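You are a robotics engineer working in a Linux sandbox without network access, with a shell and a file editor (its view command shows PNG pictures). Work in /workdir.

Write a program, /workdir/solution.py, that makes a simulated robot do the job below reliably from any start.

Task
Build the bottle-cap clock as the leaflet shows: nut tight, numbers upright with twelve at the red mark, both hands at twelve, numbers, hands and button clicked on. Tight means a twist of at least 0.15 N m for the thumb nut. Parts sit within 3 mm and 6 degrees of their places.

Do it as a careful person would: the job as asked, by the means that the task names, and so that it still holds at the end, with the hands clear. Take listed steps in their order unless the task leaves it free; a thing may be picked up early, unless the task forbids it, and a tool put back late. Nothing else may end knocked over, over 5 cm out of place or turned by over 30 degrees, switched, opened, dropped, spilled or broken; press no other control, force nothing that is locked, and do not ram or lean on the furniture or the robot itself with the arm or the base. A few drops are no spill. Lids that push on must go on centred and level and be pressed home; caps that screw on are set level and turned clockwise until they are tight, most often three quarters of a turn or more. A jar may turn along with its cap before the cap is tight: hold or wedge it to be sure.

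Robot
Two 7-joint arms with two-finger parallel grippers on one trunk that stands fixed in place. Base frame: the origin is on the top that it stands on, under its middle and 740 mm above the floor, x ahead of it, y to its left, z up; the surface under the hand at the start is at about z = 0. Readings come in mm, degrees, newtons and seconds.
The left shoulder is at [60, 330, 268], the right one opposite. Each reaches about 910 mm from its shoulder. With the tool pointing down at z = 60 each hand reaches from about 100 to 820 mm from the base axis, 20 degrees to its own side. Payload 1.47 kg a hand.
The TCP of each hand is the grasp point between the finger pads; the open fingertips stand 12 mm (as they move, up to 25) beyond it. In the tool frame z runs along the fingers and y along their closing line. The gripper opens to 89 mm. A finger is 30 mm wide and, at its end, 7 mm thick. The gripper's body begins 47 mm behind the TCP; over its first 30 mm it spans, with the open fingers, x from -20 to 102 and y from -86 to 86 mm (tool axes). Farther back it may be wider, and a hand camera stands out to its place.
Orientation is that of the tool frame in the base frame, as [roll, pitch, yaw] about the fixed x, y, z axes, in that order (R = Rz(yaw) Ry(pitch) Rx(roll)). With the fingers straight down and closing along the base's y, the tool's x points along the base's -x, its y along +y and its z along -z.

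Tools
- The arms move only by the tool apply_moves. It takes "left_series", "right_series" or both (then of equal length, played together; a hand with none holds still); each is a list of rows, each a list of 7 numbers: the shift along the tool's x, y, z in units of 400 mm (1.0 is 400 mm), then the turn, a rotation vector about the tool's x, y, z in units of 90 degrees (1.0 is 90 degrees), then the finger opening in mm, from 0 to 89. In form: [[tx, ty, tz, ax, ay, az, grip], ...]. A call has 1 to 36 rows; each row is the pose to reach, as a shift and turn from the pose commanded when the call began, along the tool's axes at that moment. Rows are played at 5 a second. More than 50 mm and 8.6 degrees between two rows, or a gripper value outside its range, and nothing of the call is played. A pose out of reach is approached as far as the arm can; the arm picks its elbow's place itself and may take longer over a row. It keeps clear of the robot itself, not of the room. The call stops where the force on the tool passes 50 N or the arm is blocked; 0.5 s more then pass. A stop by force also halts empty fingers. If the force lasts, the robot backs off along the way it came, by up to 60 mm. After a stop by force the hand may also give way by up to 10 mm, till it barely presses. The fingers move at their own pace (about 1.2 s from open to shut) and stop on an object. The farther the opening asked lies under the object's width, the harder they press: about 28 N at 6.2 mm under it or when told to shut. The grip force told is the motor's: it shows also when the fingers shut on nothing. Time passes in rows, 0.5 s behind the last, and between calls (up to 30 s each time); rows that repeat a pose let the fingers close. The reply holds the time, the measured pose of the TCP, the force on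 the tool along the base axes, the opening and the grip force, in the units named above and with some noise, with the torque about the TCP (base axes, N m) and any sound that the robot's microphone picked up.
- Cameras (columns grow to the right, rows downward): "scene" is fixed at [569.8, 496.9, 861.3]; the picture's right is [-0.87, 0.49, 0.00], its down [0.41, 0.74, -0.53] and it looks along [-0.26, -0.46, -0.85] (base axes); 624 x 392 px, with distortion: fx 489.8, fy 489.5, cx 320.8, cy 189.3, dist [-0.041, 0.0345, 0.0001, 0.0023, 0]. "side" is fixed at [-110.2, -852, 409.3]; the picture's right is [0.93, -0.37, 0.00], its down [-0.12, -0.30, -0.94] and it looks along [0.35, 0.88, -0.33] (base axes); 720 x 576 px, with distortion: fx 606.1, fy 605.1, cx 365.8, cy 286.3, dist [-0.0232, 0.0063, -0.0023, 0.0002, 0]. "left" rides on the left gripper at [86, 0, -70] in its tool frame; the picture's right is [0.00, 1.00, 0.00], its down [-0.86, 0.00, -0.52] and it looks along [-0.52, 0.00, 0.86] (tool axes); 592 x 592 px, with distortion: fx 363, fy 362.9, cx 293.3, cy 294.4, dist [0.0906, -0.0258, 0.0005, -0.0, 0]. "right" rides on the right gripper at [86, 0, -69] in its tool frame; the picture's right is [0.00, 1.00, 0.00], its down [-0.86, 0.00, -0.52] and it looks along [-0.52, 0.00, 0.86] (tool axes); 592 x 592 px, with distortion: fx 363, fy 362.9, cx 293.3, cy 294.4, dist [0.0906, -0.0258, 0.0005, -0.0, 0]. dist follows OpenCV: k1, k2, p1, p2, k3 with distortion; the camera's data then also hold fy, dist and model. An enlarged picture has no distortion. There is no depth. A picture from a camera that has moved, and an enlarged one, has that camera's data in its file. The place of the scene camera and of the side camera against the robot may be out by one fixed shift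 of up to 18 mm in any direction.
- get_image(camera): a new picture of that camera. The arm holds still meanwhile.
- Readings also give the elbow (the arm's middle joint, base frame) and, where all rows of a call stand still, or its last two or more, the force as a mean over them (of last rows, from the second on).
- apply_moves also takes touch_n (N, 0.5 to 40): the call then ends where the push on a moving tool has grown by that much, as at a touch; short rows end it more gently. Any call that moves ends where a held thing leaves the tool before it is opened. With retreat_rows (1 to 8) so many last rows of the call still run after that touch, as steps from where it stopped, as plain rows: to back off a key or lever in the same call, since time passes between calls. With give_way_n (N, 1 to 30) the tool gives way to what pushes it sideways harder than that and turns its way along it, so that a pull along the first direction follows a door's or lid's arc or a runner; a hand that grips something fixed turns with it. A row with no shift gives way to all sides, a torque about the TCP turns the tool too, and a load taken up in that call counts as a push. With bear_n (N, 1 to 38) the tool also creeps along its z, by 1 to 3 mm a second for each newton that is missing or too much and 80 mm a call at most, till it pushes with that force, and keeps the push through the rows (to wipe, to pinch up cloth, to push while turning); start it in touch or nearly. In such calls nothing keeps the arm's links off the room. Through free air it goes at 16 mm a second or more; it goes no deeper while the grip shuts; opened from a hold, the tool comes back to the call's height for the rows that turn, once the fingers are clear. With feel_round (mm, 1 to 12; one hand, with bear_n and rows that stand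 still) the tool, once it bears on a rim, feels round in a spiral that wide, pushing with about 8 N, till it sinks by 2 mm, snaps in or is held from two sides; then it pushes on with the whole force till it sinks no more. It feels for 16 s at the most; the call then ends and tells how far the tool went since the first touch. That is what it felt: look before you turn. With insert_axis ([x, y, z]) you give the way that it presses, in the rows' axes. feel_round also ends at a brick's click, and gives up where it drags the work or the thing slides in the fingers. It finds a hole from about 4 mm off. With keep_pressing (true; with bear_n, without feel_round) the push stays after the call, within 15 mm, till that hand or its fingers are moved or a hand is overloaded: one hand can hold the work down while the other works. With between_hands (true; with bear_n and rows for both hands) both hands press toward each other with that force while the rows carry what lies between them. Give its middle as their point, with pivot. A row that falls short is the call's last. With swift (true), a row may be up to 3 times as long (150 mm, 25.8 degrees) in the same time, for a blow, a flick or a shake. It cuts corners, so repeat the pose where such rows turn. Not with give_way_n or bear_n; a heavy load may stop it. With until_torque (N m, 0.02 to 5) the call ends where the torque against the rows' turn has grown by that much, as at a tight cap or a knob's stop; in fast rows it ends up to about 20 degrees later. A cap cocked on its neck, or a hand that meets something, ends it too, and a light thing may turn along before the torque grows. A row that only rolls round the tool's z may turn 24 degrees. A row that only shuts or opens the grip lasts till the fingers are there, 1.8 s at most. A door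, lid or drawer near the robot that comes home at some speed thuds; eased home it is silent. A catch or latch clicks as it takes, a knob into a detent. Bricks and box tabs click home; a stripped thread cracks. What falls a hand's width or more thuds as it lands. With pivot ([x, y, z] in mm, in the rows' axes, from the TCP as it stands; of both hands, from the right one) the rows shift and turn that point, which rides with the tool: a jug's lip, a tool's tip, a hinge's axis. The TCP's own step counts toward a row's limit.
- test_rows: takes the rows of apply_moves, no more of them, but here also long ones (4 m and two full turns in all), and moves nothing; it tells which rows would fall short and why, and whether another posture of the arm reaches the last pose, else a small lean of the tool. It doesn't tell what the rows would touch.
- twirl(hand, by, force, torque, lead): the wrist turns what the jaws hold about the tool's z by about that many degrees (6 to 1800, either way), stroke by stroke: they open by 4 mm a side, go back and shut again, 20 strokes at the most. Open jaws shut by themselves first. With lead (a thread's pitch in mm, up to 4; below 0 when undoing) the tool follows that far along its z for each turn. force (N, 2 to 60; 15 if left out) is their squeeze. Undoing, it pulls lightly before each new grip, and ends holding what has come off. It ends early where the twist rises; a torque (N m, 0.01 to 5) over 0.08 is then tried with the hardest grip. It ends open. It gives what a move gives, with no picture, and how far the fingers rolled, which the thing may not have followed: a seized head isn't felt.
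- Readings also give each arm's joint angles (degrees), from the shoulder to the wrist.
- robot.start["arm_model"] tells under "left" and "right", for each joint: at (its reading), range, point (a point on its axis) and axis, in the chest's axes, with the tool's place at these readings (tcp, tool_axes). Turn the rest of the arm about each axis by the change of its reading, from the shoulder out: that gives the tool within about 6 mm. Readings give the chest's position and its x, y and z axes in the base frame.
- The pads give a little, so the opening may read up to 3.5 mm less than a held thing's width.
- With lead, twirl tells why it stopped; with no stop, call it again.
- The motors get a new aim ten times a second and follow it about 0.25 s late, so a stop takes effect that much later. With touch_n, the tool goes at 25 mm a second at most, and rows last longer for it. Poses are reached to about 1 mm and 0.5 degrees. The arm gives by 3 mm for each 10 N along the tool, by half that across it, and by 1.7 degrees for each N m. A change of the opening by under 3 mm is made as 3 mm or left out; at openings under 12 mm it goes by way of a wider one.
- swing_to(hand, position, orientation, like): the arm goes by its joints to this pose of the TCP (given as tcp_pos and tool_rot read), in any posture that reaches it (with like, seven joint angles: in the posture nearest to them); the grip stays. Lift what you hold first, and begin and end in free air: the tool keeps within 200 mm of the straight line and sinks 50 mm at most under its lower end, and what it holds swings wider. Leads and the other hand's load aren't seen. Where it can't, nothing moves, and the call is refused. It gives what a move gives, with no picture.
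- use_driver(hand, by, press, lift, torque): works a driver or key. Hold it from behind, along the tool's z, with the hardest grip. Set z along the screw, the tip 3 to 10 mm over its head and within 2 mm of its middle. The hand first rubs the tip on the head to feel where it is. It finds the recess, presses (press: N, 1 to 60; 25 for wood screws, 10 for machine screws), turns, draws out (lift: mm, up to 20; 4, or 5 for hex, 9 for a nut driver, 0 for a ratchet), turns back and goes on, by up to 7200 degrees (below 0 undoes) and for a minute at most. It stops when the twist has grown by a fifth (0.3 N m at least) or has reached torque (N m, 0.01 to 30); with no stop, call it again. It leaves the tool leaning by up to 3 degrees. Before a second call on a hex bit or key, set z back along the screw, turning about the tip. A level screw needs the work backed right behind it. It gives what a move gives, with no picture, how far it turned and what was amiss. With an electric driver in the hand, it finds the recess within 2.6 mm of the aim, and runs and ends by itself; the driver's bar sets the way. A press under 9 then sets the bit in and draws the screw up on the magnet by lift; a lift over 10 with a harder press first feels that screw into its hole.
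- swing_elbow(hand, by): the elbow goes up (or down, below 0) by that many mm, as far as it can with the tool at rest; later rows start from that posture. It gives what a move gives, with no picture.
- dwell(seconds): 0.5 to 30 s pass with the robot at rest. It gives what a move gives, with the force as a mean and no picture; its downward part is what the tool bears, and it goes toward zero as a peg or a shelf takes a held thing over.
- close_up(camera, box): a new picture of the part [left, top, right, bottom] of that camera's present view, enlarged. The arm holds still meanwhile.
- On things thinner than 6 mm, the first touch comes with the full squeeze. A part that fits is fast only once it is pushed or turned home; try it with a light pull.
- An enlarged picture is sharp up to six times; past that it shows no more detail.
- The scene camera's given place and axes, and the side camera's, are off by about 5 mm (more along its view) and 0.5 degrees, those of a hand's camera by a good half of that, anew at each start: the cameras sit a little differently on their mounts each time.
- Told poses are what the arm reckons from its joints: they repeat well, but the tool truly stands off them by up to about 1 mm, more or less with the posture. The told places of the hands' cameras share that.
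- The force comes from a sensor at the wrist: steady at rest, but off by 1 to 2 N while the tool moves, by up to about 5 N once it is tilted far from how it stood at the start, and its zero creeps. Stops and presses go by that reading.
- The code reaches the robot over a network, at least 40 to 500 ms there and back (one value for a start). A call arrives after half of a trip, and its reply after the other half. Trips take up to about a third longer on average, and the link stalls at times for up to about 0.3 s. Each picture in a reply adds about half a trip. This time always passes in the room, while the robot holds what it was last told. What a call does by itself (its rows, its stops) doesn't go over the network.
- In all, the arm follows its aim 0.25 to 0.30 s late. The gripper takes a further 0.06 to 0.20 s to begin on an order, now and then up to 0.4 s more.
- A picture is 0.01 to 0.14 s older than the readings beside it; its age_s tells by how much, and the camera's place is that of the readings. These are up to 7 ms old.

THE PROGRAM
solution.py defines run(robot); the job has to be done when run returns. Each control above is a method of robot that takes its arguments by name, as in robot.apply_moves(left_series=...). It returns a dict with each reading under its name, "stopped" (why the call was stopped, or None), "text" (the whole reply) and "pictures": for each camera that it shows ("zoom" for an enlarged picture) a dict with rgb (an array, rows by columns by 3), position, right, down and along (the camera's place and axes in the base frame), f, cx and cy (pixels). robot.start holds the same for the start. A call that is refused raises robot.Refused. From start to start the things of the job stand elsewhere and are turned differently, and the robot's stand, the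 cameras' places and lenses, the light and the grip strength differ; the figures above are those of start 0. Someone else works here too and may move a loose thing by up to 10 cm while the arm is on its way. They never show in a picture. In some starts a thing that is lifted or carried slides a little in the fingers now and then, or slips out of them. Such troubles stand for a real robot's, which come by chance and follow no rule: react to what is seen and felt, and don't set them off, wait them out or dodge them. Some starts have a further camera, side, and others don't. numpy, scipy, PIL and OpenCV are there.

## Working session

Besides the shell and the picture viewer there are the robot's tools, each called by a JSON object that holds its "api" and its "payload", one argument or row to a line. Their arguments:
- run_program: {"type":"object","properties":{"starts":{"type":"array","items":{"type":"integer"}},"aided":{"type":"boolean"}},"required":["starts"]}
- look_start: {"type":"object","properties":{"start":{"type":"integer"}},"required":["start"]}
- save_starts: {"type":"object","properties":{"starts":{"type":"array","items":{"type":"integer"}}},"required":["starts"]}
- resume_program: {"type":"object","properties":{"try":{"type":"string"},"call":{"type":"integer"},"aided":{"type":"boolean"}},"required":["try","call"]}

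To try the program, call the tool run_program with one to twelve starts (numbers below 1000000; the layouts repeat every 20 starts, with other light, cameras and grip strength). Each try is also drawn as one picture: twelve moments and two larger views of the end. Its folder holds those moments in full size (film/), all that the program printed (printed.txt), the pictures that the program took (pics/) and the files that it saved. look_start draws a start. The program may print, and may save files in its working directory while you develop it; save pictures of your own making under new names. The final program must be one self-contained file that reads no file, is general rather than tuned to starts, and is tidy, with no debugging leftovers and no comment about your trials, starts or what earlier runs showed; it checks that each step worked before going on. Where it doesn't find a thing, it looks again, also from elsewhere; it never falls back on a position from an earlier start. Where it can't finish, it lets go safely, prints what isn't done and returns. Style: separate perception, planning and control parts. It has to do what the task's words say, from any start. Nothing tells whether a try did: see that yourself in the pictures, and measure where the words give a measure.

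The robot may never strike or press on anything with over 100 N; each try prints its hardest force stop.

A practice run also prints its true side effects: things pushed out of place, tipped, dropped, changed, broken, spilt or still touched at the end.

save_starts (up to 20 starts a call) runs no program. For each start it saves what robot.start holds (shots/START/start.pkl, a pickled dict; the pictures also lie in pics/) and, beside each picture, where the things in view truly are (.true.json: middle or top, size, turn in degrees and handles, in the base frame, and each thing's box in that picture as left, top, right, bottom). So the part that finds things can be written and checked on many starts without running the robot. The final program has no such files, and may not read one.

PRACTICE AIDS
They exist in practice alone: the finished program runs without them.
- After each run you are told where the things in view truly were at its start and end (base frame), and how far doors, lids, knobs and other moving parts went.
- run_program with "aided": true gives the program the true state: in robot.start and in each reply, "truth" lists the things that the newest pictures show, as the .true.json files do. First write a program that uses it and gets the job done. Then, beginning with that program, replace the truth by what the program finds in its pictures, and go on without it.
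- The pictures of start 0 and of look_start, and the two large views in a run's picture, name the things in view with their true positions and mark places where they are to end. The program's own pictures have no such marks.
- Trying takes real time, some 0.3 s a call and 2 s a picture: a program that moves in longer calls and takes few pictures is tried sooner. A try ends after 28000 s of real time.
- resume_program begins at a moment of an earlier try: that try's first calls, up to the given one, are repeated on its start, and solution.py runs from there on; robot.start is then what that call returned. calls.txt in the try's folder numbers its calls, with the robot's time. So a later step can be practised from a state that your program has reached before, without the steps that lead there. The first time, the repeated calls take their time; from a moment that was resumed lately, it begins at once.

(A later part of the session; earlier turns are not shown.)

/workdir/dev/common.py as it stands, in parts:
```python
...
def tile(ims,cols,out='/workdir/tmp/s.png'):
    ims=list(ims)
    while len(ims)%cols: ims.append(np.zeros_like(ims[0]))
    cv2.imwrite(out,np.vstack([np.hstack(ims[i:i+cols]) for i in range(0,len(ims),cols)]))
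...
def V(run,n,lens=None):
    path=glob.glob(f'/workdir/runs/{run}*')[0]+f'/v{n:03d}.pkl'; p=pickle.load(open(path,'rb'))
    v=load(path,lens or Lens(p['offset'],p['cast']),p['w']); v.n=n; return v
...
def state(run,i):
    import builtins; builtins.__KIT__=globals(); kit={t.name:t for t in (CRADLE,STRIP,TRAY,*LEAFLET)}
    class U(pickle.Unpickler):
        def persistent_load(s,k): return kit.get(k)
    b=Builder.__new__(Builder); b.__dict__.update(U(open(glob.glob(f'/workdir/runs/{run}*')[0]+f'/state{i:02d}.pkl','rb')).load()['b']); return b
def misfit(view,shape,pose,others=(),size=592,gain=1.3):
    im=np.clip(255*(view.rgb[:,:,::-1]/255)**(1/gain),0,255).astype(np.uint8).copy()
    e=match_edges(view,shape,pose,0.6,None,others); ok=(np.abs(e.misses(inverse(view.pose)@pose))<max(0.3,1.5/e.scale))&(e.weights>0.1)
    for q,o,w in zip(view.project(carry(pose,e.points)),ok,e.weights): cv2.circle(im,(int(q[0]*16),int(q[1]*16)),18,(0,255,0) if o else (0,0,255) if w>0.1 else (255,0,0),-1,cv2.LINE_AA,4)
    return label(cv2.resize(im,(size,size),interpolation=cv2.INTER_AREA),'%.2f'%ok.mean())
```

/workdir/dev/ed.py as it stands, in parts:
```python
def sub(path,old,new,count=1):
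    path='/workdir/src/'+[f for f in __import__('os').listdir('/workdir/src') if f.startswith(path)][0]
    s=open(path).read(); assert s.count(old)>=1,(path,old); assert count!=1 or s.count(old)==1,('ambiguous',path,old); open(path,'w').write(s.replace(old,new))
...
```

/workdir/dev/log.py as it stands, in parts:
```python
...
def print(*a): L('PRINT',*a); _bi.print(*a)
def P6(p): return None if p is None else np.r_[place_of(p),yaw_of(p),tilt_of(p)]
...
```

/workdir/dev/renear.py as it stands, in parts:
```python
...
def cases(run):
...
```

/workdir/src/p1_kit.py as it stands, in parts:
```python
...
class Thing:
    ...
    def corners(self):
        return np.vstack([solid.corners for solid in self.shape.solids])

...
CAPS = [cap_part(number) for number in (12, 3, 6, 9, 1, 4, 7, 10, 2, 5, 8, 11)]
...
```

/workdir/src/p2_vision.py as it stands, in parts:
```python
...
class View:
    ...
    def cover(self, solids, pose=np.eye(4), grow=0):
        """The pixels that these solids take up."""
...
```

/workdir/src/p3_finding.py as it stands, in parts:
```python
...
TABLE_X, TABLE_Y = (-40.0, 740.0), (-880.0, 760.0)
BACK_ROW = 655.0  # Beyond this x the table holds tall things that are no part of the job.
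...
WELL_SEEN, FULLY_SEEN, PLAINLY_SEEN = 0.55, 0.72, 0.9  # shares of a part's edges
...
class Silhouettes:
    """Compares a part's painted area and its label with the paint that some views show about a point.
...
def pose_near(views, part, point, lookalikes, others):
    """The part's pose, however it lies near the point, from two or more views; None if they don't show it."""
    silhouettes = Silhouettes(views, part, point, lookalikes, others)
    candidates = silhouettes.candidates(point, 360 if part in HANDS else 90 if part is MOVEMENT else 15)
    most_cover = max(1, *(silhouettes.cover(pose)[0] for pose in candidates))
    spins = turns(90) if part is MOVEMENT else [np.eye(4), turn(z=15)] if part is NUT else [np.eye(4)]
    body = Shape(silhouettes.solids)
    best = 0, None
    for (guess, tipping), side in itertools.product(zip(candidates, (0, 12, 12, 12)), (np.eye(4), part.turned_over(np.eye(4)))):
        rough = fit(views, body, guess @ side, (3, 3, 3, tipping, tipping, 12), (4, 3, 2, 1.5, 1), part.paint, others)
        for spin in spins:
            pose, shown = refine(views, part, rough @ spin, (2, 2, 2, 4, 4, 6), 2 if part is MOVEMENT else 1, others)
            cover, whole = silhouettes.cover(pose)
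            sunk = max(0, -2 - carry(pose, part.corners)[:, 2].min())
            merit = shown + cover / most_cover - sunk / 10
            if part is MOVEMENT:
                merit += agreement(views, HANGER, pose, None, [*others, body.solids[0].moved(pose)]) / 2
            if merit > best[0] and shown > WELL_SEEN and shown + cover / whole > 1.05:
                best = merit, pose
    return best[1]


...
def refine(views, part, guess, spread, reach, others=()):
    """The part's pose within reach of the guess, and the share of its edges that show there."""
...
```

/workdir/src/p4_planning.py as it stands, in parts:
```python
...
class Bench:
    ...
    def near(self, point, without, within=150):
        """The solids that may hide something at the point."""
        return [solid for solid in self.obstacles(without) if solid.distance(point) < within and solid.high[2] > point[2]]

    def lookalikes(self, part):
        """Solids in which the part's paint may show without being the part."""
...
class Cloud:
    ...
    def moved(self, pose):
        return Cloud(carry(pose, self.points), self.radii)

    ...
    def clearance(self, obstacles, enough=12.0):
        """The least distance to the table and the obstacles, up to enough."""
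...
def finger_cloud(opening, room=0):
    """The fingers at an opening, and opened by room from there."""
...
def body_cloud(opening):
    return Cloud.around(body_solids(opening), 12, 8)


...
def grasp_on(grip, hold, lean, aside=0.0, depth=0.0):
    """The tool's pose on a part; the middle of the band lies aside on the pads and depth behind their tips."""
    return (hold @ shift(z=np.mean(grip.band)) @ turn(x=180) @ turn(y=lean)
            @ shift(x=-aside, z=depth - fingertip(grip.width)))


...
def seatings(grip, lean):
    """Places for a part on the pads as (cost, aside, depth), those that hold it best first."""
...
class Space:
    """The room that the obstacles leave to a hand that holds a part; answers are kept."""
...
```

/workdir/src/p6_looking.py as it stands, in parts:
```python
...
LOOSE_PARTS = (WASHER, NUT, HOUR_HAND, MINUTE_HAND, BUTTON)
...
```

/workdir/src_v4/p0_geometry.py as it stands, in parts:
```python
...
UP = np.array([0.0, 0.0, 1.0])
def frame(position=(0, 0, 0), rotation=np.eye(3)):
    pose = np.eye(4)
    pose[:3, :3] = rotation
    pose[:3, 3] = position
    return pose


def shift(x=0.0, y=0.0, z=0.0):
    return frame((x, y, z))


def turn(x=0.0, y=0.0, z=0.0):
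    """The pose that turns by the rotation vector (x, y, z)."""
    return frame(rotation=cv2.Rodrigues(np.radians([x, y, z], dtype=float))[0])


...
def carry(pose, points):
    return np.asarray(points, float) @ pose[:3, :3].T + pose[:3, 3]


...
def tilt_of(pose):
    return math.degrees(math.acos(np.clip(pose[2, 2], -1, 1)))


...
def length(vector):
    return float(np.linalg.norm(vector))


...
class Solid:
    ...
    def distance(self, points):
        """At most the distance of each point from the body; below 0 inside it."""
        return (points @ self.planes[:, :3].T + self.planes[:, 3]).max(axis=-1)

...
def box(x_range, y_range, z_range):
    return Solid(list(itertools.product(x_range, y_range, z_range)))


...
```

```bash
cd /workdir && cat dev/log.py dev/common.py dev/res.sh dev/sum.sh dev/show.sh dev/renear.py dev/ed.py
```

```text
# ---- development logging (not part of the final program) ----
import pickle as _pk, time as _tm, traceback as _tb, os as _os, json as _js, builtins as _bi
_LOG=open('log.txt','a'); _N=[0]; _T0=_tm.time(); _CALLS=[0]; _LASTV=[None]
def L(*a):
    _bi.print(*[np.round(x,2).tolist() if isinstance(x,np.ndarray) else (round(float(x),2) if isinstance(x,(float,np.floating)) else x) for x in a],file=_LOG,flush=True)
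def print(*a): L('PRINT',*a); _bi.print(*a)
def P6(p): return None if p is None else np.r_[place_of(p),yaw_of(p),tilt_of(p)]
def _wrap(owner,name):
    def deco(f):
        old=owner[name] if isinstance(owner,dict) else getattr(owner,name)
        def new(*a,**k): return f(old,*a,**k)
        if isinstance(owner,dict): owner[name]=new
        else: setattr(owner,name,new)
    return deco
_G=globals()
@_wrap(Arm,'note')
def _(old,self,reply):
    old(self,reply)
    extra=[l for l in reply['text'].split('\n') if not l.startswith(('left_','right_','chest','time_s')) and 'joints allow' not in l and l.strip() and not l.startswith('truth')]
    if reply is not self.robot.start: L('   ',self.side[0],'#%d'%_CALLS[0],reply['time_s'],np.r_[place_of(self.tool),yaw_of(self.tool),180-tilt_of(self.tool)].round(1),'w',self.width,'F',self.force,*[e.replace('; the commanded pose now lies on the row\'s line, as far along as the tool got','').replace('the force on the tool changed by as much as was asked','TOUCH')[:330] for e in extra])
@_wrap(Arm,'look')
def _(old,self,point=None,size=None):
    v=old(self,point,size); _N[0]+=1; v.n=_N[0]
    _pk.dump(dict(rgb=v.rgb.astype(np.uint8),f=v.focal,cx=v.centre[0],cy=v.centre[1],position=v.told[:3,3],right=v.told[:3,0],down=v.told[:3,1],along=v.told[:3,2],tcp=place_of(v.tool),R=v.tool[:3,:3],w=self.width,offset=self.lens.offset,cast=self.lens.cast,side=self.side),open(f'v{v.n:03d}.pkl','wb'))
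    L('    view',v.n,self.side[0],'#%d'%_CALLS[0]); _LASTV[0]=v
    return v
@_wrap(Arm,'rehearse')
def _(old,self,poses):
    r=old(self,poses)
    if 'fall short' in r: L('    cannot play',P6(poses[-1]),re.sub(r'row [0-9, ]+ \(|; it does with.*','',r.replace('\n',' '))[:200])
    return r
@_wrap(_G,'pose_in_fingers')
def _(old,view,part,guess,middle):
    _QUIET[0]=1
    try: pose,shown=old(view,part,guess,middle)
    finally: _QUIET[0]=0
    d=six_of(inverse(view.tool)@pose@inverse(guess)@view.tool); m=carry(inverse(view.tool),middle)
    L('  held' if length(d[3:])<3.5 else '  SLID',part.name,'v',view.n,P6(pose),'tool d',np.r_[carry(motion(d),m)-m,d[3:]],'shown',shown)
    SHOW(view,[(part.shape,pose)]+([(part.label,pose)] if part.label else []))
    return pose,shown
def SHOW(v,items,tag=''):
    im=np.clip(v.rgb[:,:,::-1]*1.2,0,255).astype(np.uint8).copy()
    for shape,pose in items:
        for q in edges_in_sight(v,shape,pose,(),False)[1]: cv2.circle(im,(int(q[0]*16),int(q[1]*16)),14,(255,0,255),-1,cv2.LINE_AA,4)
    cv2.imwrite(f'o{getattr(v,"n",0):03d}{tag}.jpg',im)
_QUIET=[0]
@_wrap(_G,'refine')
def _(old,views,part,guess,spread,reach,others=()):
    pose,shown=old(views,part,guess,spread,reach,others)
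    if not _QUIET[0]:
        L('  refine',part.name,'v',[getattr(v,'n',0) for v in views],P6(pose),'d',six_of(inverse(guess)@pose),'shown',shown)
        if len(views)==1: SHOW(views[0],[(part.shape,pose)]+([(part.label,pose)] if part.label else []))
    return pose,shown
@_wrap(_G,'pose_near')
def _(old,views,part,*a):
    _QUIET[0]=1; t=_tm.process_time()
    try: pose=old(views,part,*a); shown=pose is not None and refine(views,part,pose,(.1,)*6,0.4,a[2])[1]
    finally: _QUIET[0]=0
    L('  near',part.name,[v.n for v in views],P6(pose),'shown',shown,'cpu',_tm.process_time()-t)
    for v in views: SHOW(v,[(part.shape,pose)] if pose is not None else [])
    return pose
@_wrap(_G,'agreement')
def _(old,views,shape,pose,paint=None,others=()):
    r=old(views,shape,pose,paint,others)
    name={id(CRADLE.shape):'cradle',id(DIAL.shape):'dial',id(SHAFT):'shaft',id(POSTS):'posts'}.get(id(shape))
    if name and not _QUIET[0]:
        L('  agree',name,[getattr(v,'n',0) for v in views],P6(pose),r)
        for v in views: SHOW(v,[(shape,pose)])
    return r
@_wrap(_G,'calibrate')
def _(old,views,*a):
    r=old(views,*a); L('  lens',six_of(views[0].lens.offset),views[0].lens.cast); return r
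@_wrap(_G,'find_large')
def _(old,views,thing,*a):
    r=old(views,thing,*a); L('  large',thing.name,P6(r)); return r
@_wrap(_G,'read_tray')
def _(old,view,tray):
    r=old(view,tray); L('  tray',P6(tray),{c.number:P6(p).round().tolist()[:4] for c,p in r.items()}); SHOW(view,[(TRAY.shape,tray)]+[(c.label,p) for c,p in r.items()]); return r
@_wrap(Handler,'plan')
def _(old,self,part,*a):
    t=_tm.process_time(); r=old(self,part,*a); s=self.bench.poses[part]
    tl=lambda p: np.r_[place_of(p),yaw_of(p),180-tilt_of(p)].round(1)
    L('  plan',part.name,*(('L' if r.chain.foot[1]>0 else 'R','grasp',tl(s@r.grasp),'to',tl(r.target@r.grasp),'part',P6(r.target),'room',r.room,'hold',place_of(inverse(r.grasp))) if r else ('NONE',)),'cpu',_tm.process_time()-t); return r
@_wrap(Builder,'offset')
def _(old,self,part):
    r=old(self,part)
    if r[0]<20: L('  offset',part.name,np.array(r))
    return r
for _n in ('take','insert','tighten','aim','touch_top','press_home','confirm','let_go','search','locate','set_down','check_load','measure_shaft','look_over','put_aside','read_caps','clear_round','shove'):
    if hasattr(Builder,_n):
        @_wrap(Builder,_n)
        def _(old,self,*a,_n=_n):
            L(' >',_n,*[x.name if isinstance(x,Thing) else x for x in a if isinstance(x,Thing) or (isinstance(x,np.ndarray) and x.ndim==1)]); return old(self,*a)
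class _Proxy:
    def __init__(s,robot): s._r=robot; s.start=robot.start; s.Refused=robot.Refused
    def __getattr__(s,name):
        f=getattr(s._r,name)
        def call(**k):
            _CALLS[0]+=1
            try: s.last=f(**k)
            except s.Refused as e: L('    REFUSED',name,str(e)[:300]); raise
            return s.last
        return call
def _kit(): return {t.name:t for t in (CRADLE,STRIP,TRAY,*LEAFLET)}
class _Pk(_pk.Pickler):
    def persistent_id(s,o):
        if isinstance(o,Thing): return o.name
        if isinstance(o,_Proxy): return '@robot'
def _save(b,i):
    for v in b.overviews: v._paints={}
    _Pk(open(f'state{i:02d}.pkl','wb')).dump(dict(b=b.__dict__,i=i,calls=_CALLS[0]))
def _load(path,robot):
    class U(_pk.Unpickler):
        def persistent_load(s,k): return robot if k=='@robot' else _kit()[k]
        def find_class(s,m,n): return _G[n] if n in _G and isinstance(_G[n],type) and not m.startswith(('numpy','scipy')) else super().find_class(m,n)
    return U(open(path,'rb')).load()
class _Pk2(_Pk):
    def reducer_override(s,o):
        if isinstance(o,type) and _G.get(o.__name__) is o and o.__module__==Arm.__module__: return (_bi.eval,('__KIT__["%s"]'%o.__name__,))
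        return NotImplemented
_bi.__KIT__=_G; _Pk=_Pk2
_STATE=[None]; _OPT=_js.load(open('/workdir/dev/opt.json')) if _os.path.exists('/workdir/dev/opt.json') else {}
@_wrap(Builder,'__init__')
def _(old,self,robot):
    if 'left' in robot.start.get('pictures',{}): return old(self,robot)
    st=_STATE[0]=_load(_OPT['resume'],robot); self.__dict__.update(st['b']); _CALLS[0]=st['calls']
    for k,v in _OPT.get('attrs',{}).items(): self.__dict__.setdefault(k,eval(v))
@_wrap(Builder,'steps')
def _(old,self):
    for i,step in enumerate(old(self)):
        if _STATE[0] and i<_STATE[0]['i']: continue
        if i>=_OPT.get('stop',99): return
        L('STEP',i,getattr(step,'__name__',None) or step.args[0].name,'after call',_CALLS[0],'real',round(_tm.time()-_T0))
        try: _save(self,i)
        except Exception: L(_tb.format_exc())
        yield step
@_wrap(_G,'run')
def _(old,robot):
    try: old(_Proxy(robot))
    except Exception: L(_tb.format_exc()); _bi.print(_tb.format_exc()[-600:])
    L('real',_tm.time()-_T0,'calls',_CALLS[0],'views',_N[0])
@_wrap(Builder,'__init__')
def _(old,self,robot):
    old(self,robot)
    for k,v in list(self.last_seen.items()):
        if np.shape(v)==(3,): self.last_seen[k]=frame(v)
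    if not hasattr(self.bench,'back_row'):
        self.bench.back_row=box((BACK_ROW + 15, TABLE_X[1] + 100), TABLE_Y, (0, 230)); self.bench.stands=[s for s in self.bench.stands if abs(s.high[2]-28)>1e-6]
    for c,o in itertools.permutations(self.chains):
        if not hasattr(c,'neighbour'): c.neighbour=o.solids(parking_pose(o,self.bench))
    _RNG[0]=np.random.default_rng(int(abs(sum(robot.start['left_joint angles']))*10)+_OPT.get('seed',0))
    for part in LEAFLET:
        for pat,spec in _OPT.get('drops',{}).items():
            if re.fullmatch(pat,part.name) and _RNG[0].random()<spec[0]: _DROP[part]=_RNG[0].uniform(*spec[1:])
    if _DROP: L('DROPS',{p.name:round(v,2) for p,v in _DROP.items()})
@_wrap(_G,'hand_on_shaft')
def _(old,view,part,seat,others):
    _QUIET[0]=1
    try: pose,shown=old(view,part,seat,others)
    finally: _QUIET[0]=0
    L('  onshaft',part.name,'v',view.n,P6(inverse(seat)@pose),'shown',shown); SHOW(view,[(part.shape,pose)])
    return pose,shown

_DROP={}; _RNG=[None]
@_wrap(Arm,'follow')
def _(old,self,way,pace=40.0):
    if self.load and self.load.part in _DROP and length((place_of(way[-1])-place_of(self.aim))[:2])>60:
        f=_DROP.pop(self.load.part); steps=subdivide([self.aim,*way],pace)[:34]
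        d=np.cumsum([length(place_of(b)-place_of(a)) for a,b in zip([self.aim]+steps,steps)])
        k=int(np.searchsorted(d,f*d[-1])); steps=steps[:k+3]; steps+=steps[-1:]*2
        while gap_between(self.aim,steps[-1])[1]>165: steps.pop()
        rows=self.rows(steps); k=max(0,min(k-1,len(steps)-3))
        for r in list(rows.values())[0][k:]: r[6]=min(89,self.load.width+8)
        L('INJECT',self.load.part.name,'at',carry(steps[k]@self.load.hold,self.load.part.middle))
        self.note(self.robot.apply_moves(**rows)); self.reckon(); self.set_fingers(self.opening)
        raise Trouble('INJECTED drop')
    return old(self,way,pace)
@_wrap(Builder,'carry_out')
def _(old,self,step):
    try: return old(self,step)
    except Trouble as e:
        if not _OPT.get('drops') or not hasattr(step,'args') or not step.args[0].number: raise
        L('PRINT SKIPPED',step.args[0].name,str(e)); self.let_go()
import sys,glob,pickle,copy,json,os
for _f in sorted(glob.glob('/workdir/src/p*.py')): exec(compile(open(_f).read(),_f,'exec'),globals())
np.set_printoptions(precision=2,suppress=True,linewidth=170)
def load(path,lens=None,w=88.8):
    p=pickle.load(open(path,'rb'))
    if 'dist' in p:
        K=np.array([[p['f'],0,p['cx']],[0,p['fy'],p['cy']],[0,0,1]]); K2=K.copy(); K2[1,1]=p['f']
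        p['rgb']=cv2.undistort(p['rgb'],K,p['dist'],None,K2)
    return View(p,lens or Lens(),frame(p['tcp'],p['R']),finger_solids(w) if 'finger_solids' in globals() else [])
def overlay(view,items,crop=None,size=592,gain=1.2):
    im=np.clip(view.rgb[:,:,::-1]*gain,0,255).astype(np.uint8)
    x0,y0,s=0,0,592
    if crop is not None:
        c=view.project(crop[0]); s=int(crop[1]*view.scale(crop[0])); x0,y0=int(c[0]-s/2),int(c[1]-s/2)
    k=size/s
    im=cv2.warpAffine(im,np.array([[k,0,-k*x0],[0,k,-k*y0]]),(size,size),flags=cv2.INTER_LINEAR)
    for shape,pose in items:
        idx,px,_=edges_in_sight(view,shape,pose,(),False)
        for q in (px-(x0,y0))*k: cv2.circle(im,(int(q[0]*16),int(q[1]*16)),12,(255,0,255),-1,cv2.LINE_AA,4)
    return im
def tile(ims,cols,out='/workdir/tmp/s.png'):
    ims=list(ims)
    while len(ims)%cols: ims.append(np.zeros_like(ims[0]))
    cv2.imwrite(out,np.vstack([np.hstack(ims[i:i+cols]) for i in range(0,len(ims),cols)]))
def label(im,t): cv2.putText(im,t,(4,14),0,0.45,(0,255,255),1); return im
from scipy.spatial import cKDTree
def dims_fit(build,dims,V,pose,spread,reaches=(2,1.5,1,0.7,0.5,0.4,0.3),lens=False,sig=1.0,name=''):
    keys=list(dims); dims=dict(dims); sp=np.r_[spread,[sig]*len(keys),np.array([4,4,4,.5,.5,.5])*lens]
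    for r in reaches:
        S=build(**dims); G=[]
        for k in keys:
            S2=build(**{**dims,k:dims[k]+1e-3}); d,i=cKDTree(S2.points).query(S.points)
            G.append((S2.points[i]-S.points)/1e-3*(d<0.01)[:,None])
        G=np.array(G).reshape(len(keys),len(S.points),3); tree=cKDTree(S.points); M=[]
        for v in V:
            e=match_edges(v,S,pose,r); i=tree.query(e.points)[1]; P0=e.points.copy()
            def misses(t,e=e,g=G[:,i],P0=P0):
                pts=P0+np.tensordot(t[6:-6],g,1)
                px=e.view.pixels_of(carry(inverse(e.view.pose@motion(t[-6:]))@pose@motion(t[:6]),pts))
                return np.sum((px-e.targets)*e.normals,1)/e.scale
            e.misses=misses; M.append(e)
        t=adjust(M,lambda t,v:t,np.zeros(len(sp)),sp,max(r/2,1/M[0].scale))
        pose=pose@motion(t[:6])
        for k,d in zip(keys,t[6:-6]): dims[k]+=d
        if lens: V[0].lens.offset=V[0].lens.offset@motion(t[-6:])
    S=build(**dims)
    print(name,six_of(pose),{k:round(float(v),2) for k,v in dims.items()},'agree',round(agreement(V,S,pose),2),six_of(V[0].lens.offset) if lens else '')
    return S,pose
def V(run,n,lens=None):
    path=glob.glob(f'/workdir/runs/{run}*')[0]+f'/v{n:03d}.pkl'; p=pickle.load(open(path,'rb'))
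    v=load(path,lens or Lens(p['offset'],p['cast']),p['w']); v.n=n; return v
def P6(p): return None if p is None else np.r_[place_of(p),yaw_of(p),tilt_of(p)]
def state(run,i):
    import builtins; builtins.__KIT__=globals(); kit={t.name:t for t in (CRADLE,STRIP,TRAY,*LEAFLET)}
    class U(pickle.Unpickler):
        def persistent_load(s,k): return kit.get(k)
    b=Builder.__new__(Builder); b.__dict__.update(U(open(glob.glob(f'/workdir/runs/{run}*')[0]+f'/state{i:02d}.pkl','rb')).load()['b']); return b
def misfit(view,shape,pose,others=(),size=592,gain=1.3):
    im=np.clip(255*(view.rgb[:,:,::-1]/255)**(1/gain),0,255).astype(np.uint8).copy()
    e=match_edges(view,shape,pose,0.6,None,others); ok=(np.abs(e.misses(inverse(view.pose)@pose))<max(0.3,1.5/e.scale))&(e.weights>0.1)
    for q,o,w in zip(view.project(carry(pose,e.points)),ok,e.weights): cv2.circle(im,(int(q[0]*16),int(q[1]*16)),18,(0,255,0) if o else (0,0,255) if w>0.1 else (255,0,0),-1,cv2.LINE_AA,4)
    return label(cv2.resize(im,(size,size),interpolation=cv2.INTER_AREA),'%.2f'%ok.mean())
#!/bin/bash
# res.sh run step [stop [extra-json]] : prepare a resume; prints the try and call
d=$(ls -d /workdir/runs/$1*); s=$(printf %02d $2)
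echo "{\"resume\":\"$d/state$s.pkl\",\"stop\":${3:-99}${4:+,$4}}" > /workdir/dev/opt.json
/workdir/dev/build.sh dev/log.py; basename $d; grep "^STEP $2 " $d/log.txt
#!/bin/bash
# sum.sh run : one line per notable event
for d in /workdir/runs/$1*; do echo "== $(basename $d) $(grep '^real' $d/log.txt | cut -c1-50) last: $(grep ^STEP $d/log.txt | tail -1 | cut -c1-28)"
awk '/^STEP/{s=$2" "$3" "$4} /PRINT|INJECT |SLID|Traceback|Error|REFUSED|heard: [^s]|> search/{print "  ["s"] "$0}' $d/log.txt | grep -v 'search movement$\|search board$\|clock is built' | sed 's/ after\]/]/; s/PRINT //' | cut -c1-${W:-170} | uniq | head -${N:-14}; done
#!/bin/bash
# show.sh run [from-step [to-step]] : log without motion lines (unless they have extras)
f=$(ls -d /workdir/runs/$1*)/log.txt
awk -v a=${2:-0} -v b=${3:-99} '/^STEP/{s=$2} s>=a&&s<=b' $f | grep -v -E '^    view|cannot play|^  offset' | grep -vP '^    [lr] #.*\]$' | cut -c1-${W:-230}
exec(open('/workdir/dev/common.py').read())
import re,time
kit={t.name:t for t in LEAFLET}
def cases(run):
    d=glob.glob(f'/workdir/runs/{run}*')[0]; step=0; cur=None; out=[]
    for l in open(d+'/log.txt'):
        m=re.match(r'STEP (\d+)',l)
        if m: step=int(m[1])
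        m=re.match(r' > locate (.*) (\[.*\])',l)
        if m: cur=dict(part=kit[m[1]],point=np.array(eval(m[2])),step=step,views=[],old=None,open=True); out.append(cur); continue
        if cur and cur['open']:
            m=re.match(r'    view (\d+)',l)
            if m and len(cur['views'])<3: cur['views'].append(int(m[1]))
            if l.startswith('  agree') : cur['views']=[]
            m=re.match(r'  (?:blobs|near) .*?\] (None|\[.*?\])',l)
            if m: cur['old']=eval(m[1]); cur['open']=m[1]=='None'
            if re.match(r' > |STEP',l): cur['open']=False
    return out
if __name__=='__main__':
  for run in sys.argv[1].split(','):
    for c in cases(run):
        if len(sys.argv)>2 and not re.match(sys.argv[2],c['part'].name): continue
        part=c['part']
        try: b=state(run,c['step']+(c['step']==3)).bench
        except Exception: continue
        if c['step']==3:
            for p in LOOSE_PARTS[LOOSE_PARTS.index(part):]: b.poses.pop(p,None)
            b.stands=b.stands[:1]
        b.poses.pop(part,None)
        if len(c['views'])<2: continue
        views=[V(run,n) for n in c['views']]; t=time.process_time()
        r=pose_near(views,part,c['point'],b.lookalikes(part),b.near(c['point']-5*UP,part))
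        print(run,part.name,c['views'],'old',c['old'],'new',P6(r[1]),np.array(r[2:]),'%.1fs'%(time.process_time()-t),flush=True)
def sub(path,old,new,count=1):
    path='/workdir/src/'+[f for f in __import__('os').listdir('/workdir/src') if f.startswith(path)][0]
    s=open(path).read(); assert s.count(old)>=1,(path,old); assert count!=1 or s.count(old)==1,('ambiguous',path,old); open(path,'w').write(s.replace(old,new))
def between(path,start,end,new):
    path='/workdir/src/'+[f for f in __import__('os').listdir('/workdir/src') if f.startswith(path)][0]
    s=open(path).read(); assert s.count(start)==1,(start,s.count(start)); a=s.index(start); b=s.index(end,a+len(start)) if end else len(s); open(path,'w').write(s[:a]+new+s[b:])
```

```bash
cd /workdir && ls runs && python3 - <<'E'
s=open('dev/renear.py').read()
s=s.replace("'new',P6(r[1]),np.array(r[2:]),","'new',P6(r),'DIFF' if (r is None)!=(c['old'] is None) or (r is not None and (length(P6(r)[:3]-np.array(c['old'][:3]))>1.0 or abs(P6(r)[4]-c['old'][4])>6)) else '',")
s=s.replace("        b.poses.pop(part,None)\n","        b.poses.pop(part,None)\n        if not hasattr(b,'back_row'): b.back_row=box((BACK_ROW + 15, TABLE_X[1] + 100), TABLE_Y, (0, 230))\n")
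open('dev/renear.py','w').write(s)
E
time python3 dev/renear.py 038
```

```text
002_start0
003_start0
004_start1
004_start10
004_start2
004_start3
004_start4
004_start5
004_start6
004_start7
004_start8
004_start9
005_start11
005_start12
005_start13
005_start14
005_start15
005_start16
005_start17
005_start18
005_start19
006_start0
007_start5
008_start5
009_start5
010_start5
011_start5
012_start5
013_start5
014_start5
015_start5
016_start5
017_start5
018_start5
019_start5
020_start5
021_start5
022_start5
023_start20
023_start23
023_start24
023_start26
023_start27
023_start37
024_start24
025_start40
025_start43
025_start46
025_start47
025_start48
025_start49
025_start52
025_start57
026_start43
027_start46
028_start46
029_start40
030_start40
031_start63
031_start66
031_start69
031_start70
031_start76
031_start77
032_start69
033_start69
034_start69
035_start69
036_start69
037_start21
037_start33
037_start38
037_start39
038_start69
038 cap 3 [12, 13, 14] old [296.96, 44.74, 6.0, -1.72, 179.35] new [296.97  44.76   5.97  -1.39 179.17]  2.6s
038 cap 3 [17, 18, 19] old [310.23, 20.01, 6.04, -64.49, 178.86] new [310.23  20.01   6.04 -64.49 178.86]  2.6s
038 cap 3 [22, 23, 24] old [311.13, 19.74, 5.76, -12.82, 178.9] new [311.13  19.74   5.76 -12.82 178.9 ]  2.6s
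038 cap 3 [27, 28, 29] old [310.24, 19.97, 6.11, 0.43, 178.9] new [310.24  19.97   6.11   0.43 178.9 ]  2.6s
038 cap 3 [32, 33, 34] old [310.37, 20.3, 5.79, 7.63, 179.0] new [310.37  20.3    5.79   7.63 179.  ]  2.6s
038 cap 3 [37, 38, 39] old [309.84, 20.11, 6.07, -8.88, 179.52] new [309.84  20.11   6.07  -8.88 179.52]  2.5s
038 cap 3 [42, 43, 44] old [310.13, 20.08, 5.99, 5.38, 179.13] new [310.13  20.08   5.99   5.38 179.13]  2.6s
038 cap 3 [47, 48, 49] old [309.49, 20.58, 5.93, 179.09, 178.98] new [309.49  20.58   5.93 179.09 178.98]  2.6s
038 cap 3 [52, 53, 54] old [310.26, 20.5, 5.68, 9.31, 179.1] new [310.26  20.5    5.68   9.31 179.1 ]  2.5s
038 cap 3 [57, 58, 59] old [310.47, 20.56, 5.99, -61.45, 179.09] new [310.47  20.56   5.99 -61.45 179.09]  2.6s
038 cap 3 [62, 63, 64] old [310.09, 20.55, 6.13, 117.78, 179.22] new [310.09  20.55   6.13 117.78 179.22]  2.6s
038 cap 3 [67, 68, 69] old [309.98, 20.43, 6.17, 1.29, 178.97] new [309.98  20.43   6.17   1.29 178.97]  2.6s
038 cap 3 [72, 73, 74] old [310.02, 20.69, 5.77, 9.39, 178.9] new [310.02  20.69   5.77   9.39 178.9 ]  2.6s
038 cap 3 [77, 78, 79] old [310.45, 19.61, 6.2, 0.99, 178.9] new [310.45  19.61   6.2    0.99 178.9 ]  2.5s
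038 cap 3 [82, 83, 84] old [309.2, 20.14, 6.14, -58.73, 179.1] new [309.2   20.14   6.14 -58.73 179.1 ]  2.6s
038 cap 3 [87, 88, 89] old [309.95, 20.0, 5.73, -6.29, 179.13] new [309.95  20.     5.73  -6.29 179.13]  2.7s
038 cap 3 [92, 93, 94] old [310.14, 20.52, 5.67, -8.12, 179.22] new [310.14  20.52   5.67  -8.12 179.22]  2.8s
038 cap 3 [97, 98, 99] old [310.11, 20.55, 5.72, -179.4, 179.24] new [ 310.11   20.55    5.72 -179.4   179.24]  2.7s
038 cap 3 [102, 103, 104] old [310.1, 20.39, 5.99, 119.82, 179.23] new [310.1   20.39   5.99 119.82 179.23]  2.8s
038 cap 3 [107, 108, 109] old [310.03, 19.91, 5.64, -178.97, 178.8] new [ 310.03   19.91    5.64 -178.97  178.8 ]  2.8s
038 cap 3 [112, 113, 114] old [309.73, 20.03, 5.75, 118.82, 178.94] new [309.73  20.03   5.75 118.82 178.94]  2.8s
038 cap 3 [117, 118, 119] old [311.15, 20.21, 6.06, -9.1, 179.35] new [311.15  20.21   6.06  -9.1  179.35]  2.8s
038 cap 3 [122, 123, 124] old [310.56, 20.21, 5.71, 178.78, 179.34] new [310.56  20.21   5.71 178.78 179.34]  2.8s
038 cap 3 [127, 128, 129] old [309.91, 20.37, 5.62, 119.03, 179.16] new [309.91  20.37   5.62 119.03 179.16]  2.8s
038 cap 3 [132, 133, 134] old [309.59, 20.45, 5.91, 178.29, 179.16] new [309.58  20.45   5.91 178.29 179.16]  2.8s
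038 cap 3 [137, 138, 139] old [309.51, 20.24, 5.69, -6.12, 179.23] new [309.51  20.24   5.69  -6.12 179.23]  2.8s
038 cap 3 [142, 143, 144] old [309.81, 20.38, 5.99, -7.72, 179.27] new [309.81  20.38   5.99  -7.72 179.27]  2.7s
038 cap 3 [147, 148, 149] old [309.58, 20.55, 5.74, 121.32, 179.17] new [309.58  20.55   5.74 121.32 179.17]  2.9s
038 cap 3 [152, 153, 154] old [310.31, 19.64, 5.62, -11.03, 179.35] new [310.31  19.64   5.62 -11.03 179.35]  2.9s
038 cap 3 [157, 158, 159] old [310.37, 19.6, 5.76, -178.41, 178.98] new [ 310.37   19.6     5.76 -178.41  178.98]  2.9s
038 cap 3 [162, 163, 164] old [310.33, 20.52, 5.91, -7.82, 178.75] new [310.33  20.52   5.91  -7.82 178.75]  2.8s
038 cap 3 [167, 168, 169] old [310.52, 20.88, 5.8, -1.78, 178.97] new [310.52  20.88   5.8   -1.78 178.97]  2.8s
038 cap 3 [172, 173, 174] old [309.94, 20.09, 5.77, 119.65, 179.25] new [309.94  20.09   5.77 119.65 179.25]  2.8s
038 cap 3 [177, 178, 179] old [310.62, 20.44, 5.75, -11.98, 179.31] new [310.62  20.44   5.75 -11.98 179.31]  2.8s
038 cap 3 [182, 183, 184] old [310.06, 19.71, 6.02, 179.07, 179.17] new [310.06  19.71   6.02 179.07 179.17]  2.8s
038 cap 3 [187, 188, 189] old [309.57, 20.17, 5.94, 120.78, 179.28] new [309.57  20.17   5.94 120.78 179.28]  2.9s
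038 cap 3 [192, 193, 194] old [309.99, 20.5, 5.89, 4.15, 179.32] new [309.99  20.5    5.89   4.15 179.32]  2.9s
038 cap 3 [197, 198, 199] old [310.14, 20.41, 6.02, -64.92, 178.8] new [310.14  20.41   6.02 -64.92 178.8 ]  2.9s
038 cap 3 [202, 203, 204] old [310.58, 20.05, 5.99, 0.97, 178.97] new [310.58  20.05   5.99   0.97 178.97]  2.9s
038 cap 3 [207, 208, 209] old [310.58, 19.9, 6.16, 5.61, 178.95] new [310.58  19.9    6.16   5.61 178.95]  2.8s
038 cap 3 [212, 213, 214] old [310.2, 20.82, 5.75, -178.09, 179.3] new [ 310.2    20.82    5.75 -178.09  179.3 ]  2.8s
038 cap 3 [217, 218, 219] old [310.7, 20.01, 5.98, -11.04, 179.13] new [310.7   20.01   5.98 -11.04 179.13]  2.8s
038 cap 3 [222, 223, 224] old [310.03, 20.75, 5.76, -57.35, 178.88] new [310.03  20.75   5.76 -57.35 178.88]  2.5s
038 cap 6 [229, 230, 231] old [252.46, -32.86, 21.56, -27.09, 36.81] new [252.46 -32.86  21.56 -27.1   36.81]  2.9s
038 cap 6 [234, 235, 236] old [309.98, -159.76, -0.03, 41.72, 0.83] new [ 309.99 -159.77   -0.03   41.72    0.85]  2.8s
038 cap 9 [246, 247, 248] old [145.77, 31.58, 21.86, 1.73, 37.23] new [145.77  31.58  21.86   1.73  37.23]  3.0s
038 cap 9 [251, 252, 253] old [269.88, -179.62, -0.5, 97.21, 0.43] new [ 269.88 -179.63   -0.5    97.25    0.38]  2.7s
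038 cap 9 [267, 268, 269] old [270.08, -179.51, 0.18, 97.26, 0.39] new [ 270.08 -179.51    0.18   97.27    0.4 ]  2.7s
038 cap 4 [303, 304, 305] old [217.46, -109.67, 21.94, 26.97, 36.78] new [ 217.46 -109.67   21.93   26.95   36.79]  2.9s
038 cap 4 [308, 309, 310] old None new [ 271.15 -180.      0.15   51.59    0.67] DIFF 2.8s
real	2m20.517s
user	2m18.230s
sys	0m0.819s
```

```bash
cd /workdir && (python3 dev/renear.py 023_start20,023_start23,023_start24,023_start26,023_start27,023_start37,025_start40,025_start43,025_start46,025_start47,025_start48,025_start49,025_start52,025_start57 nut > tmp/r1.txt 2>&1 &  python3 dev/renear.py 031_start63,031_start66,031_start69,031_start70,031_start76,031_start77,037_start21,037_start33,037_start38,037_start39 > tmp/r2.txt 2>&1; wait); cut -c1-170 tmp/r1.txt; grep -c . tmp/r2.txt; grep -E 'DIFF|Error' tmp/r2.txt | cut -c1-190
```

```text
023_start24 nut [81, 82, 83] old [520.0, -153.33, 19.27, 3.4, 179.58] new [ 520.02 -153.3    19.27    4.72  179.58]  2.1s
025_start40 nut [39, 40, 41] old [525.66, -50.12, -0.68, 9.86, 0.37] new [525.71 -50.09   8.31   9.85 179.63] DIFF 2.2s
025_start43 nut [39, 40, 41] old [462.4, -66.5, 11.4, 96.1, 90.06] new [462.4  -66.52  11.38  96.16  90.05]  2.1s
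025_start43 nut [66, 67, 68] old [509.56, -17.24, 9.55, 4.43, 179.74] new [509.52 -17.25   0.55   4.43   0.26] DIFF 2.3s
025_start47 nut [47, 48, 49] old [466.39, -538.95, 19.45, 106.66, 179.6] new [ 466.39 -538.97   19.43 -161.78  179.63]  1.9s
025_start48 nut [45, 46, 47] old [455.01, -133.33, 10.5, 12.44, 0.04] new [ 455.01 -133.34   19.5   -13.9   179.68] DIFF 2.0s
025_start48 nut [64, 65, 66] old [478.96, -87.84, 19.46, 108.2, 179.57] new [478.96 -87.84  10.49 -65.15   0.13] DIFF 2.2s
025_start49 nut [59, 60, 61] old [532.2, 86.11, 9.0, -103.86, 179.84] new [532.21  86.11   9.   -13.87 179.84]  2.1s
025_start52 nut [37, 38, 39] old [521.99, -242.3, 10.18, -13.55, 0.23] new [ 522.03 -242.3    19.18 -163.79  179.72] DIFF 1.9s
025_start57 nut [45, 46, 47] old [498.16, -198.33, 14.16, 0.2, 135.1] new [ 498.16 -198.33   14.16  -40.23  135.09]  1.8s
025_start57 nut [67, 68, 69] old [330.54, -160.85, 8.13, -13.04, 179.78] new [ 330.54 -160.85    8.14  -13.07  179.75]  2.6s
118
031_start63 nut [41, 42, 43] old [462.07, -65.65, 10.83, 95.0, 89.94] new [471.02 -64.76  10.83  95.18  90.04] DIFF 2.0s
031_start63 nut [68, 69] old [508.81, -20.98, 8.99, 16.2, 179.57] new [ 508.77  -21.03    0.   -165.79    0.47] DIFF 1.5s
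031_start63 cap 12 [79, 80, 81] old None new [217.77 -25.94  21.6  -31.72  37.99] DIFF 3.1s
031_start63 cap 12 [86, 87, 88] old None new [217.86 -25.86  21.99 -31.4   38.14] DIFF 4.1s
031_start63 cap 12 [91, 92, 93] old None new [217.85 -25.84  21.76 -31.52  38.1 ] DIFF 3.2s
031_start63 cap 12 [100, 101, 102] old None new [217.73 -25.91  21.69 -31.49  38.07] DIFF 3.2s
031_start63 cap 12 [107, 108, 109] old None new [217.94 -25.69  22.05 -31.72  37.86] DIFF 4.1s
031_start66 nut [39, 40, 41] old [540.44, 67.85, 9.59, 11.68, 179.79] new [540.4   67.84   0.59  11.69   0.22] DIFF 2.1s
031_start66 minute hand [161, 162, 163] old None new [343.07 199.73  57.9   -9.91   4.75] DIFF 12.1s
031_start69 washer [38, 39, 40] old None new [ 454.82 -106.82    0.6   -30.99   99.69] DIFF 1.2s
031_start70 movement [11, 12, 13] old [144.34, 220.9, -0.66, -28.02, 0.57] new None DIFF 6.4s
031_start70 washer [55, 56, 57] old None new [ 343.67 -195.52   -0.49  -68.69   95.71] DIFF 1.3s
031_start70 washer [58, 59, 60] old [354.71, -81.92, 19.75, 2.54, 0.13] new [ 354.72  -81.93   21.36 -166.1   179.87] DIFF 1.7s
031_start70 nut [61, 62, 63] old [390.76, -140.71, 18.55, 7.53, 179.6] new [ 390.73 -140.76    9.55    7.51    0.37] DIFF 2.0s
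031_start77 washer [33, 34, 35] old [427.5, -114.39, 19.62, -9.94, 0.14] new [ 427.51 -114.38   21.21  -70.91  179.93] DIFF 1.4s
031_start77 nut [63, 64, 65] old [329.63, -159.93, 0.18, 134.06, 0.12] new [ 329.62 -159.9     9.19  -12.9   179.88] DIFF 2.5s
037_start21 nut [41, 42, 43] old [477.37, -214.0, 19.15, -11.85, 179.77] new [ 477.33 -213.99   10.14  168.14    0.23] DIFF 1.9s
037_start33 washer [34, 35, 36] old [424.6, -116.84, 21.16, -7.81, 179.66] new [ 424.59 -116.83   19.56 -166.89    0.33] DIFF 1.5s
037_start38 nut [57, 58, 59] old [491.82, -256.02, 19.23, 177.23, 179.57] new [ 491.76 -256.03   10.24   -2.8     0.45] DIFF 1.9s
037_start38 nut [62, 63, 64] old [481.21, -349.44, 10.34, -10.35, 0.37] new [ 481.27 -349.43   19.34 -130.33  179.63] DIFF 1.7s
037_start39 nut [70, 71, 72] old [558.78, -312.4, 9.35, -135.33, 179.7] new [ 558.74 -312.41    0.33 -106.74    0.19] DIFF 1.9s
```

```bash
cd /workdir && cat > tmp/a.py <<'E'
exec(open('/workdir/dev/renear.py').read().split("if __name__")[0])
ims=[]
for run,name,first in (('031_start70','movement',11),('031_start69','washer',38),('031_start70','washer',55)):
    for c in cases(run):
        if c['part'].name==name and c['views'][:1]==[first]:
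            part=c['part']; b=state(run,c['step']+(c['step']==3)).bench
            if c['step']==3:
                for p in LOOSE_PARTS[LOOSE_PARTS.index(part):]: b.poses.pop(p,None)
                b.stands=b.stands[:1]
            b.poses.pop(part,None)
            b.back_row=box((BACK_ROW + 15, TABLE_X[1] + 100), TABLE_Y, (0, 230))
            views=[V(run,n) for n in c['views']]
            others=b.near(c['point']-5*UP,part)
            r=pose_near(views,part,c['point'],b.lookalikes(part),others)
            if r is None:
                r=frame(c['old'][:3])@turn(z=c['old'][3])
            r,shown=refine(views,part,r,(2,2,2,4,4,6),2,others)
            s=Silhouettes(views,part,c['point'],b.lookalikes(part),others)
            print(run,name,c['point'],P6(r),shown,s.cover(r))
            ims+=[misfit(v,part.shape,r,others,400) for v in views]
tile(ims,3)
E
python3 tmp/a.py
```

```text
031_start70 movement [ 78.16 214.86   4.  ] [145.03 221.08  -0.33 -27.93   0.1 ] 0.9052584010279418 (np.float32(1600.0671), np.float32(3163.7842))
031_start69 washer [ 445.04 -118.27   12.  ] [ 458.3  -108.6     1.97  -35.42  120.4 ] 0.39284020862968233 (np.float32(404.2992), np.float32(1279.651))
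031_start70 washer [ 356.8  -203.94   12.  ] [ 343.79 -195.24   -0.57  -64.92   94.25] 0.6109195402298851 (np.float32(268.1687), np.float32(517.1098))
```

View /workdir/tmp/s.png

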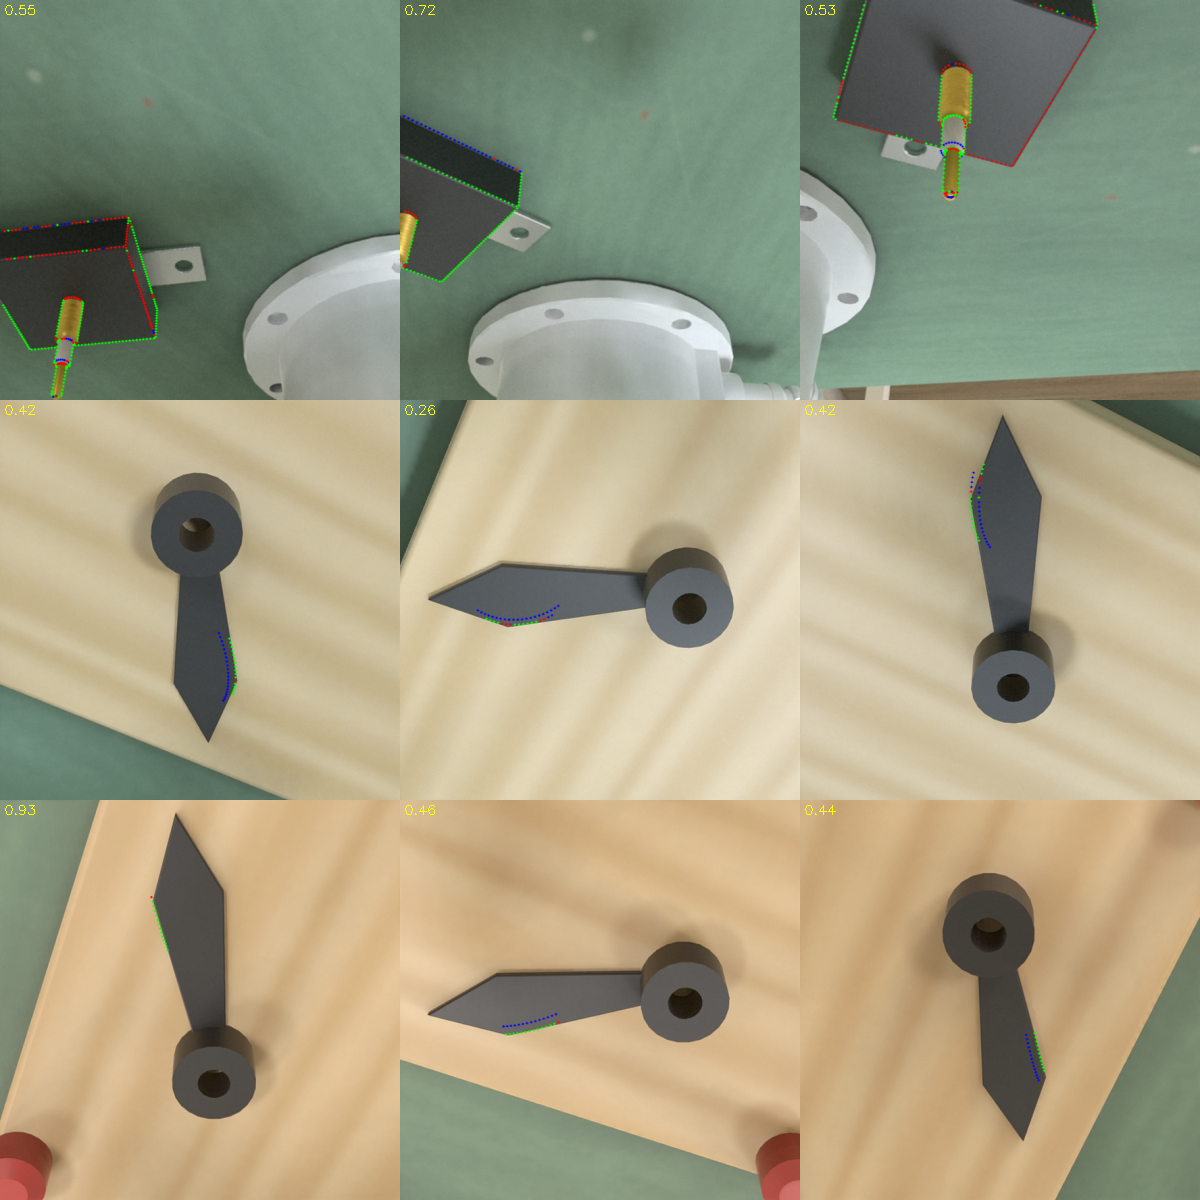

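```bash
cd /workdir && cat > tmp/a.py <<'E'
exec(open('dev/ed.py').read())
sub('p3','''            sunk = max(0, -2 - carry(pose, part.corners)[:, 2].min())
            merit = shown + cover / most_cover - sunk / 10
''','''            corners = carry(pose, part.corners)
            buried = np.mean(np.min([corners[:, 2], *(solid.distance(corners) for solid in others)], axis=0) < -2.5)
            merit = shown + cover / most_cover - max(0, -2 - corners[:, 2].min()) / 10
''')
sub('p3','''if merit > best[0] and shown > WELL_SEEN and shown + cover / whole > 1.05:''','''if merit > best[0] and shown > WELL_SEEN and shown + cover / whole > 1.05 and buried < 0.3:''')
E
python3 tmp/a.py; cat > tmp/b.py <<'E'
exec(open('/workdir/dev/common.py').read())
import time
b=state('038',8); bench=b.bench
cap=[c for c in CAPS if c.number==3][0]
print(P6(bench.poses.get(cap)),P6(b.last_seen.get(cap)))
src=frame((310,20,6.2))@turn(x=180)
bench.poses[cap]=src
chain=b.arms['right'].chain
# which leans are feasible for picking from the table
grip=cap.grips[0]
sp=Space(cap,grip,[])
for lean in range(-180,180,10):
    S=shift(z=cap.graze)@src
    for hold in grip.holds[:1]:
        g=S@grasp_on(grip,hold,lean)
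        if g[2,2]<0.1:
            print(lean,'tool tilt',round(180-tilt_of(g)),'body clear',round(body_cloud(39).moved(g).clearance((),80),1),[ (s[1],s[2],round(s[0],2)) for s in seatings(grip,lean) if finger_cloud(31,4).moved(S@grasp_on(grip,hold,lean,s[1],s[2])).clearance(())>0.7][:2])
E
python3 tmp/b.py
```

```text
[310.03  20.75   5.76 -57.35 178.88] [310.    20.     6.7  -36.11 180.  ]
-180 tool tilt 0 body clear 68.8 [(0, np.float64(4.0), np.float64(0.15)), (0, np.float64(3.5), np.float64(0.24))]
-170 tool tilt 10 body clear 64.2 [(-9, np.float64(3.0), np.float64(0.63)), (-11.5, np.float64(3.0), np.float64(0.71))]
-160 tool tilt 20 body clear 57.6 [(-11.5, np.float64(2.5), np.float64(0.86)), (-11.5, np.float64(2.0), np.float64(1.06))]
-150 tool tilt 30 body clear 49.2 [(-11.5, np.float64(2.0), np.float64(1.03)), (-11.5, np.float64(1.5), np.float64(1.26))]
-140 tool tilt 40 body clear 39.1 [(-11.5, np.float64(1.5), np.float64(1.24)), (-11.5, np.float64(1.0), np.float64(1.5))]
-130 tool tilt 50 body clear 20.3 [(-11.5, np.float64(1.0), np.float64(1.52))]
-120 tool tilt 60 body clear 0.2 []
-110 tool tilt 70 body clear -19.9 []
-100 tool tilt 80 body clear -39.5 []
-90 tool tilt 90 body clear -58.1 []
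90 tool tilt 90 body clear -105.0 []
100 tool tilt 80 body clear -91.0 []
110 tool tilt 70 body clear -74.3 []
120 tool tilt 60 body clear -55.5 []
130 tool tilt 50 body clear -35.0 [(11.5, np.float64(1.0), np.float64(1.52))]
140 tool tilt 40 body clear -13.6 [(11.5, np.float64(1.5), np.float64(1.24)), (11.5, np.float64(1.0), np.float64(1.5))]
150 tool tilt 30 body clear 8.2 [(11.5, np.float64(2.0), np.float64(1.03)), (11.5, np.float64(1.5), np.float64(1.26))]
160 tool tilt 20 body clear 29.6 [(11.5, np.float64(2.5), np.float64(0.86)), (11.5, np.float64(2.0), np.float64(1.06))]
170 tool tilt 10 body clear 50.0 [(9, np.float64(3.0), np.float64(0.63)), (11.5, np.float64(3.0), np.float64(0.71))]
```

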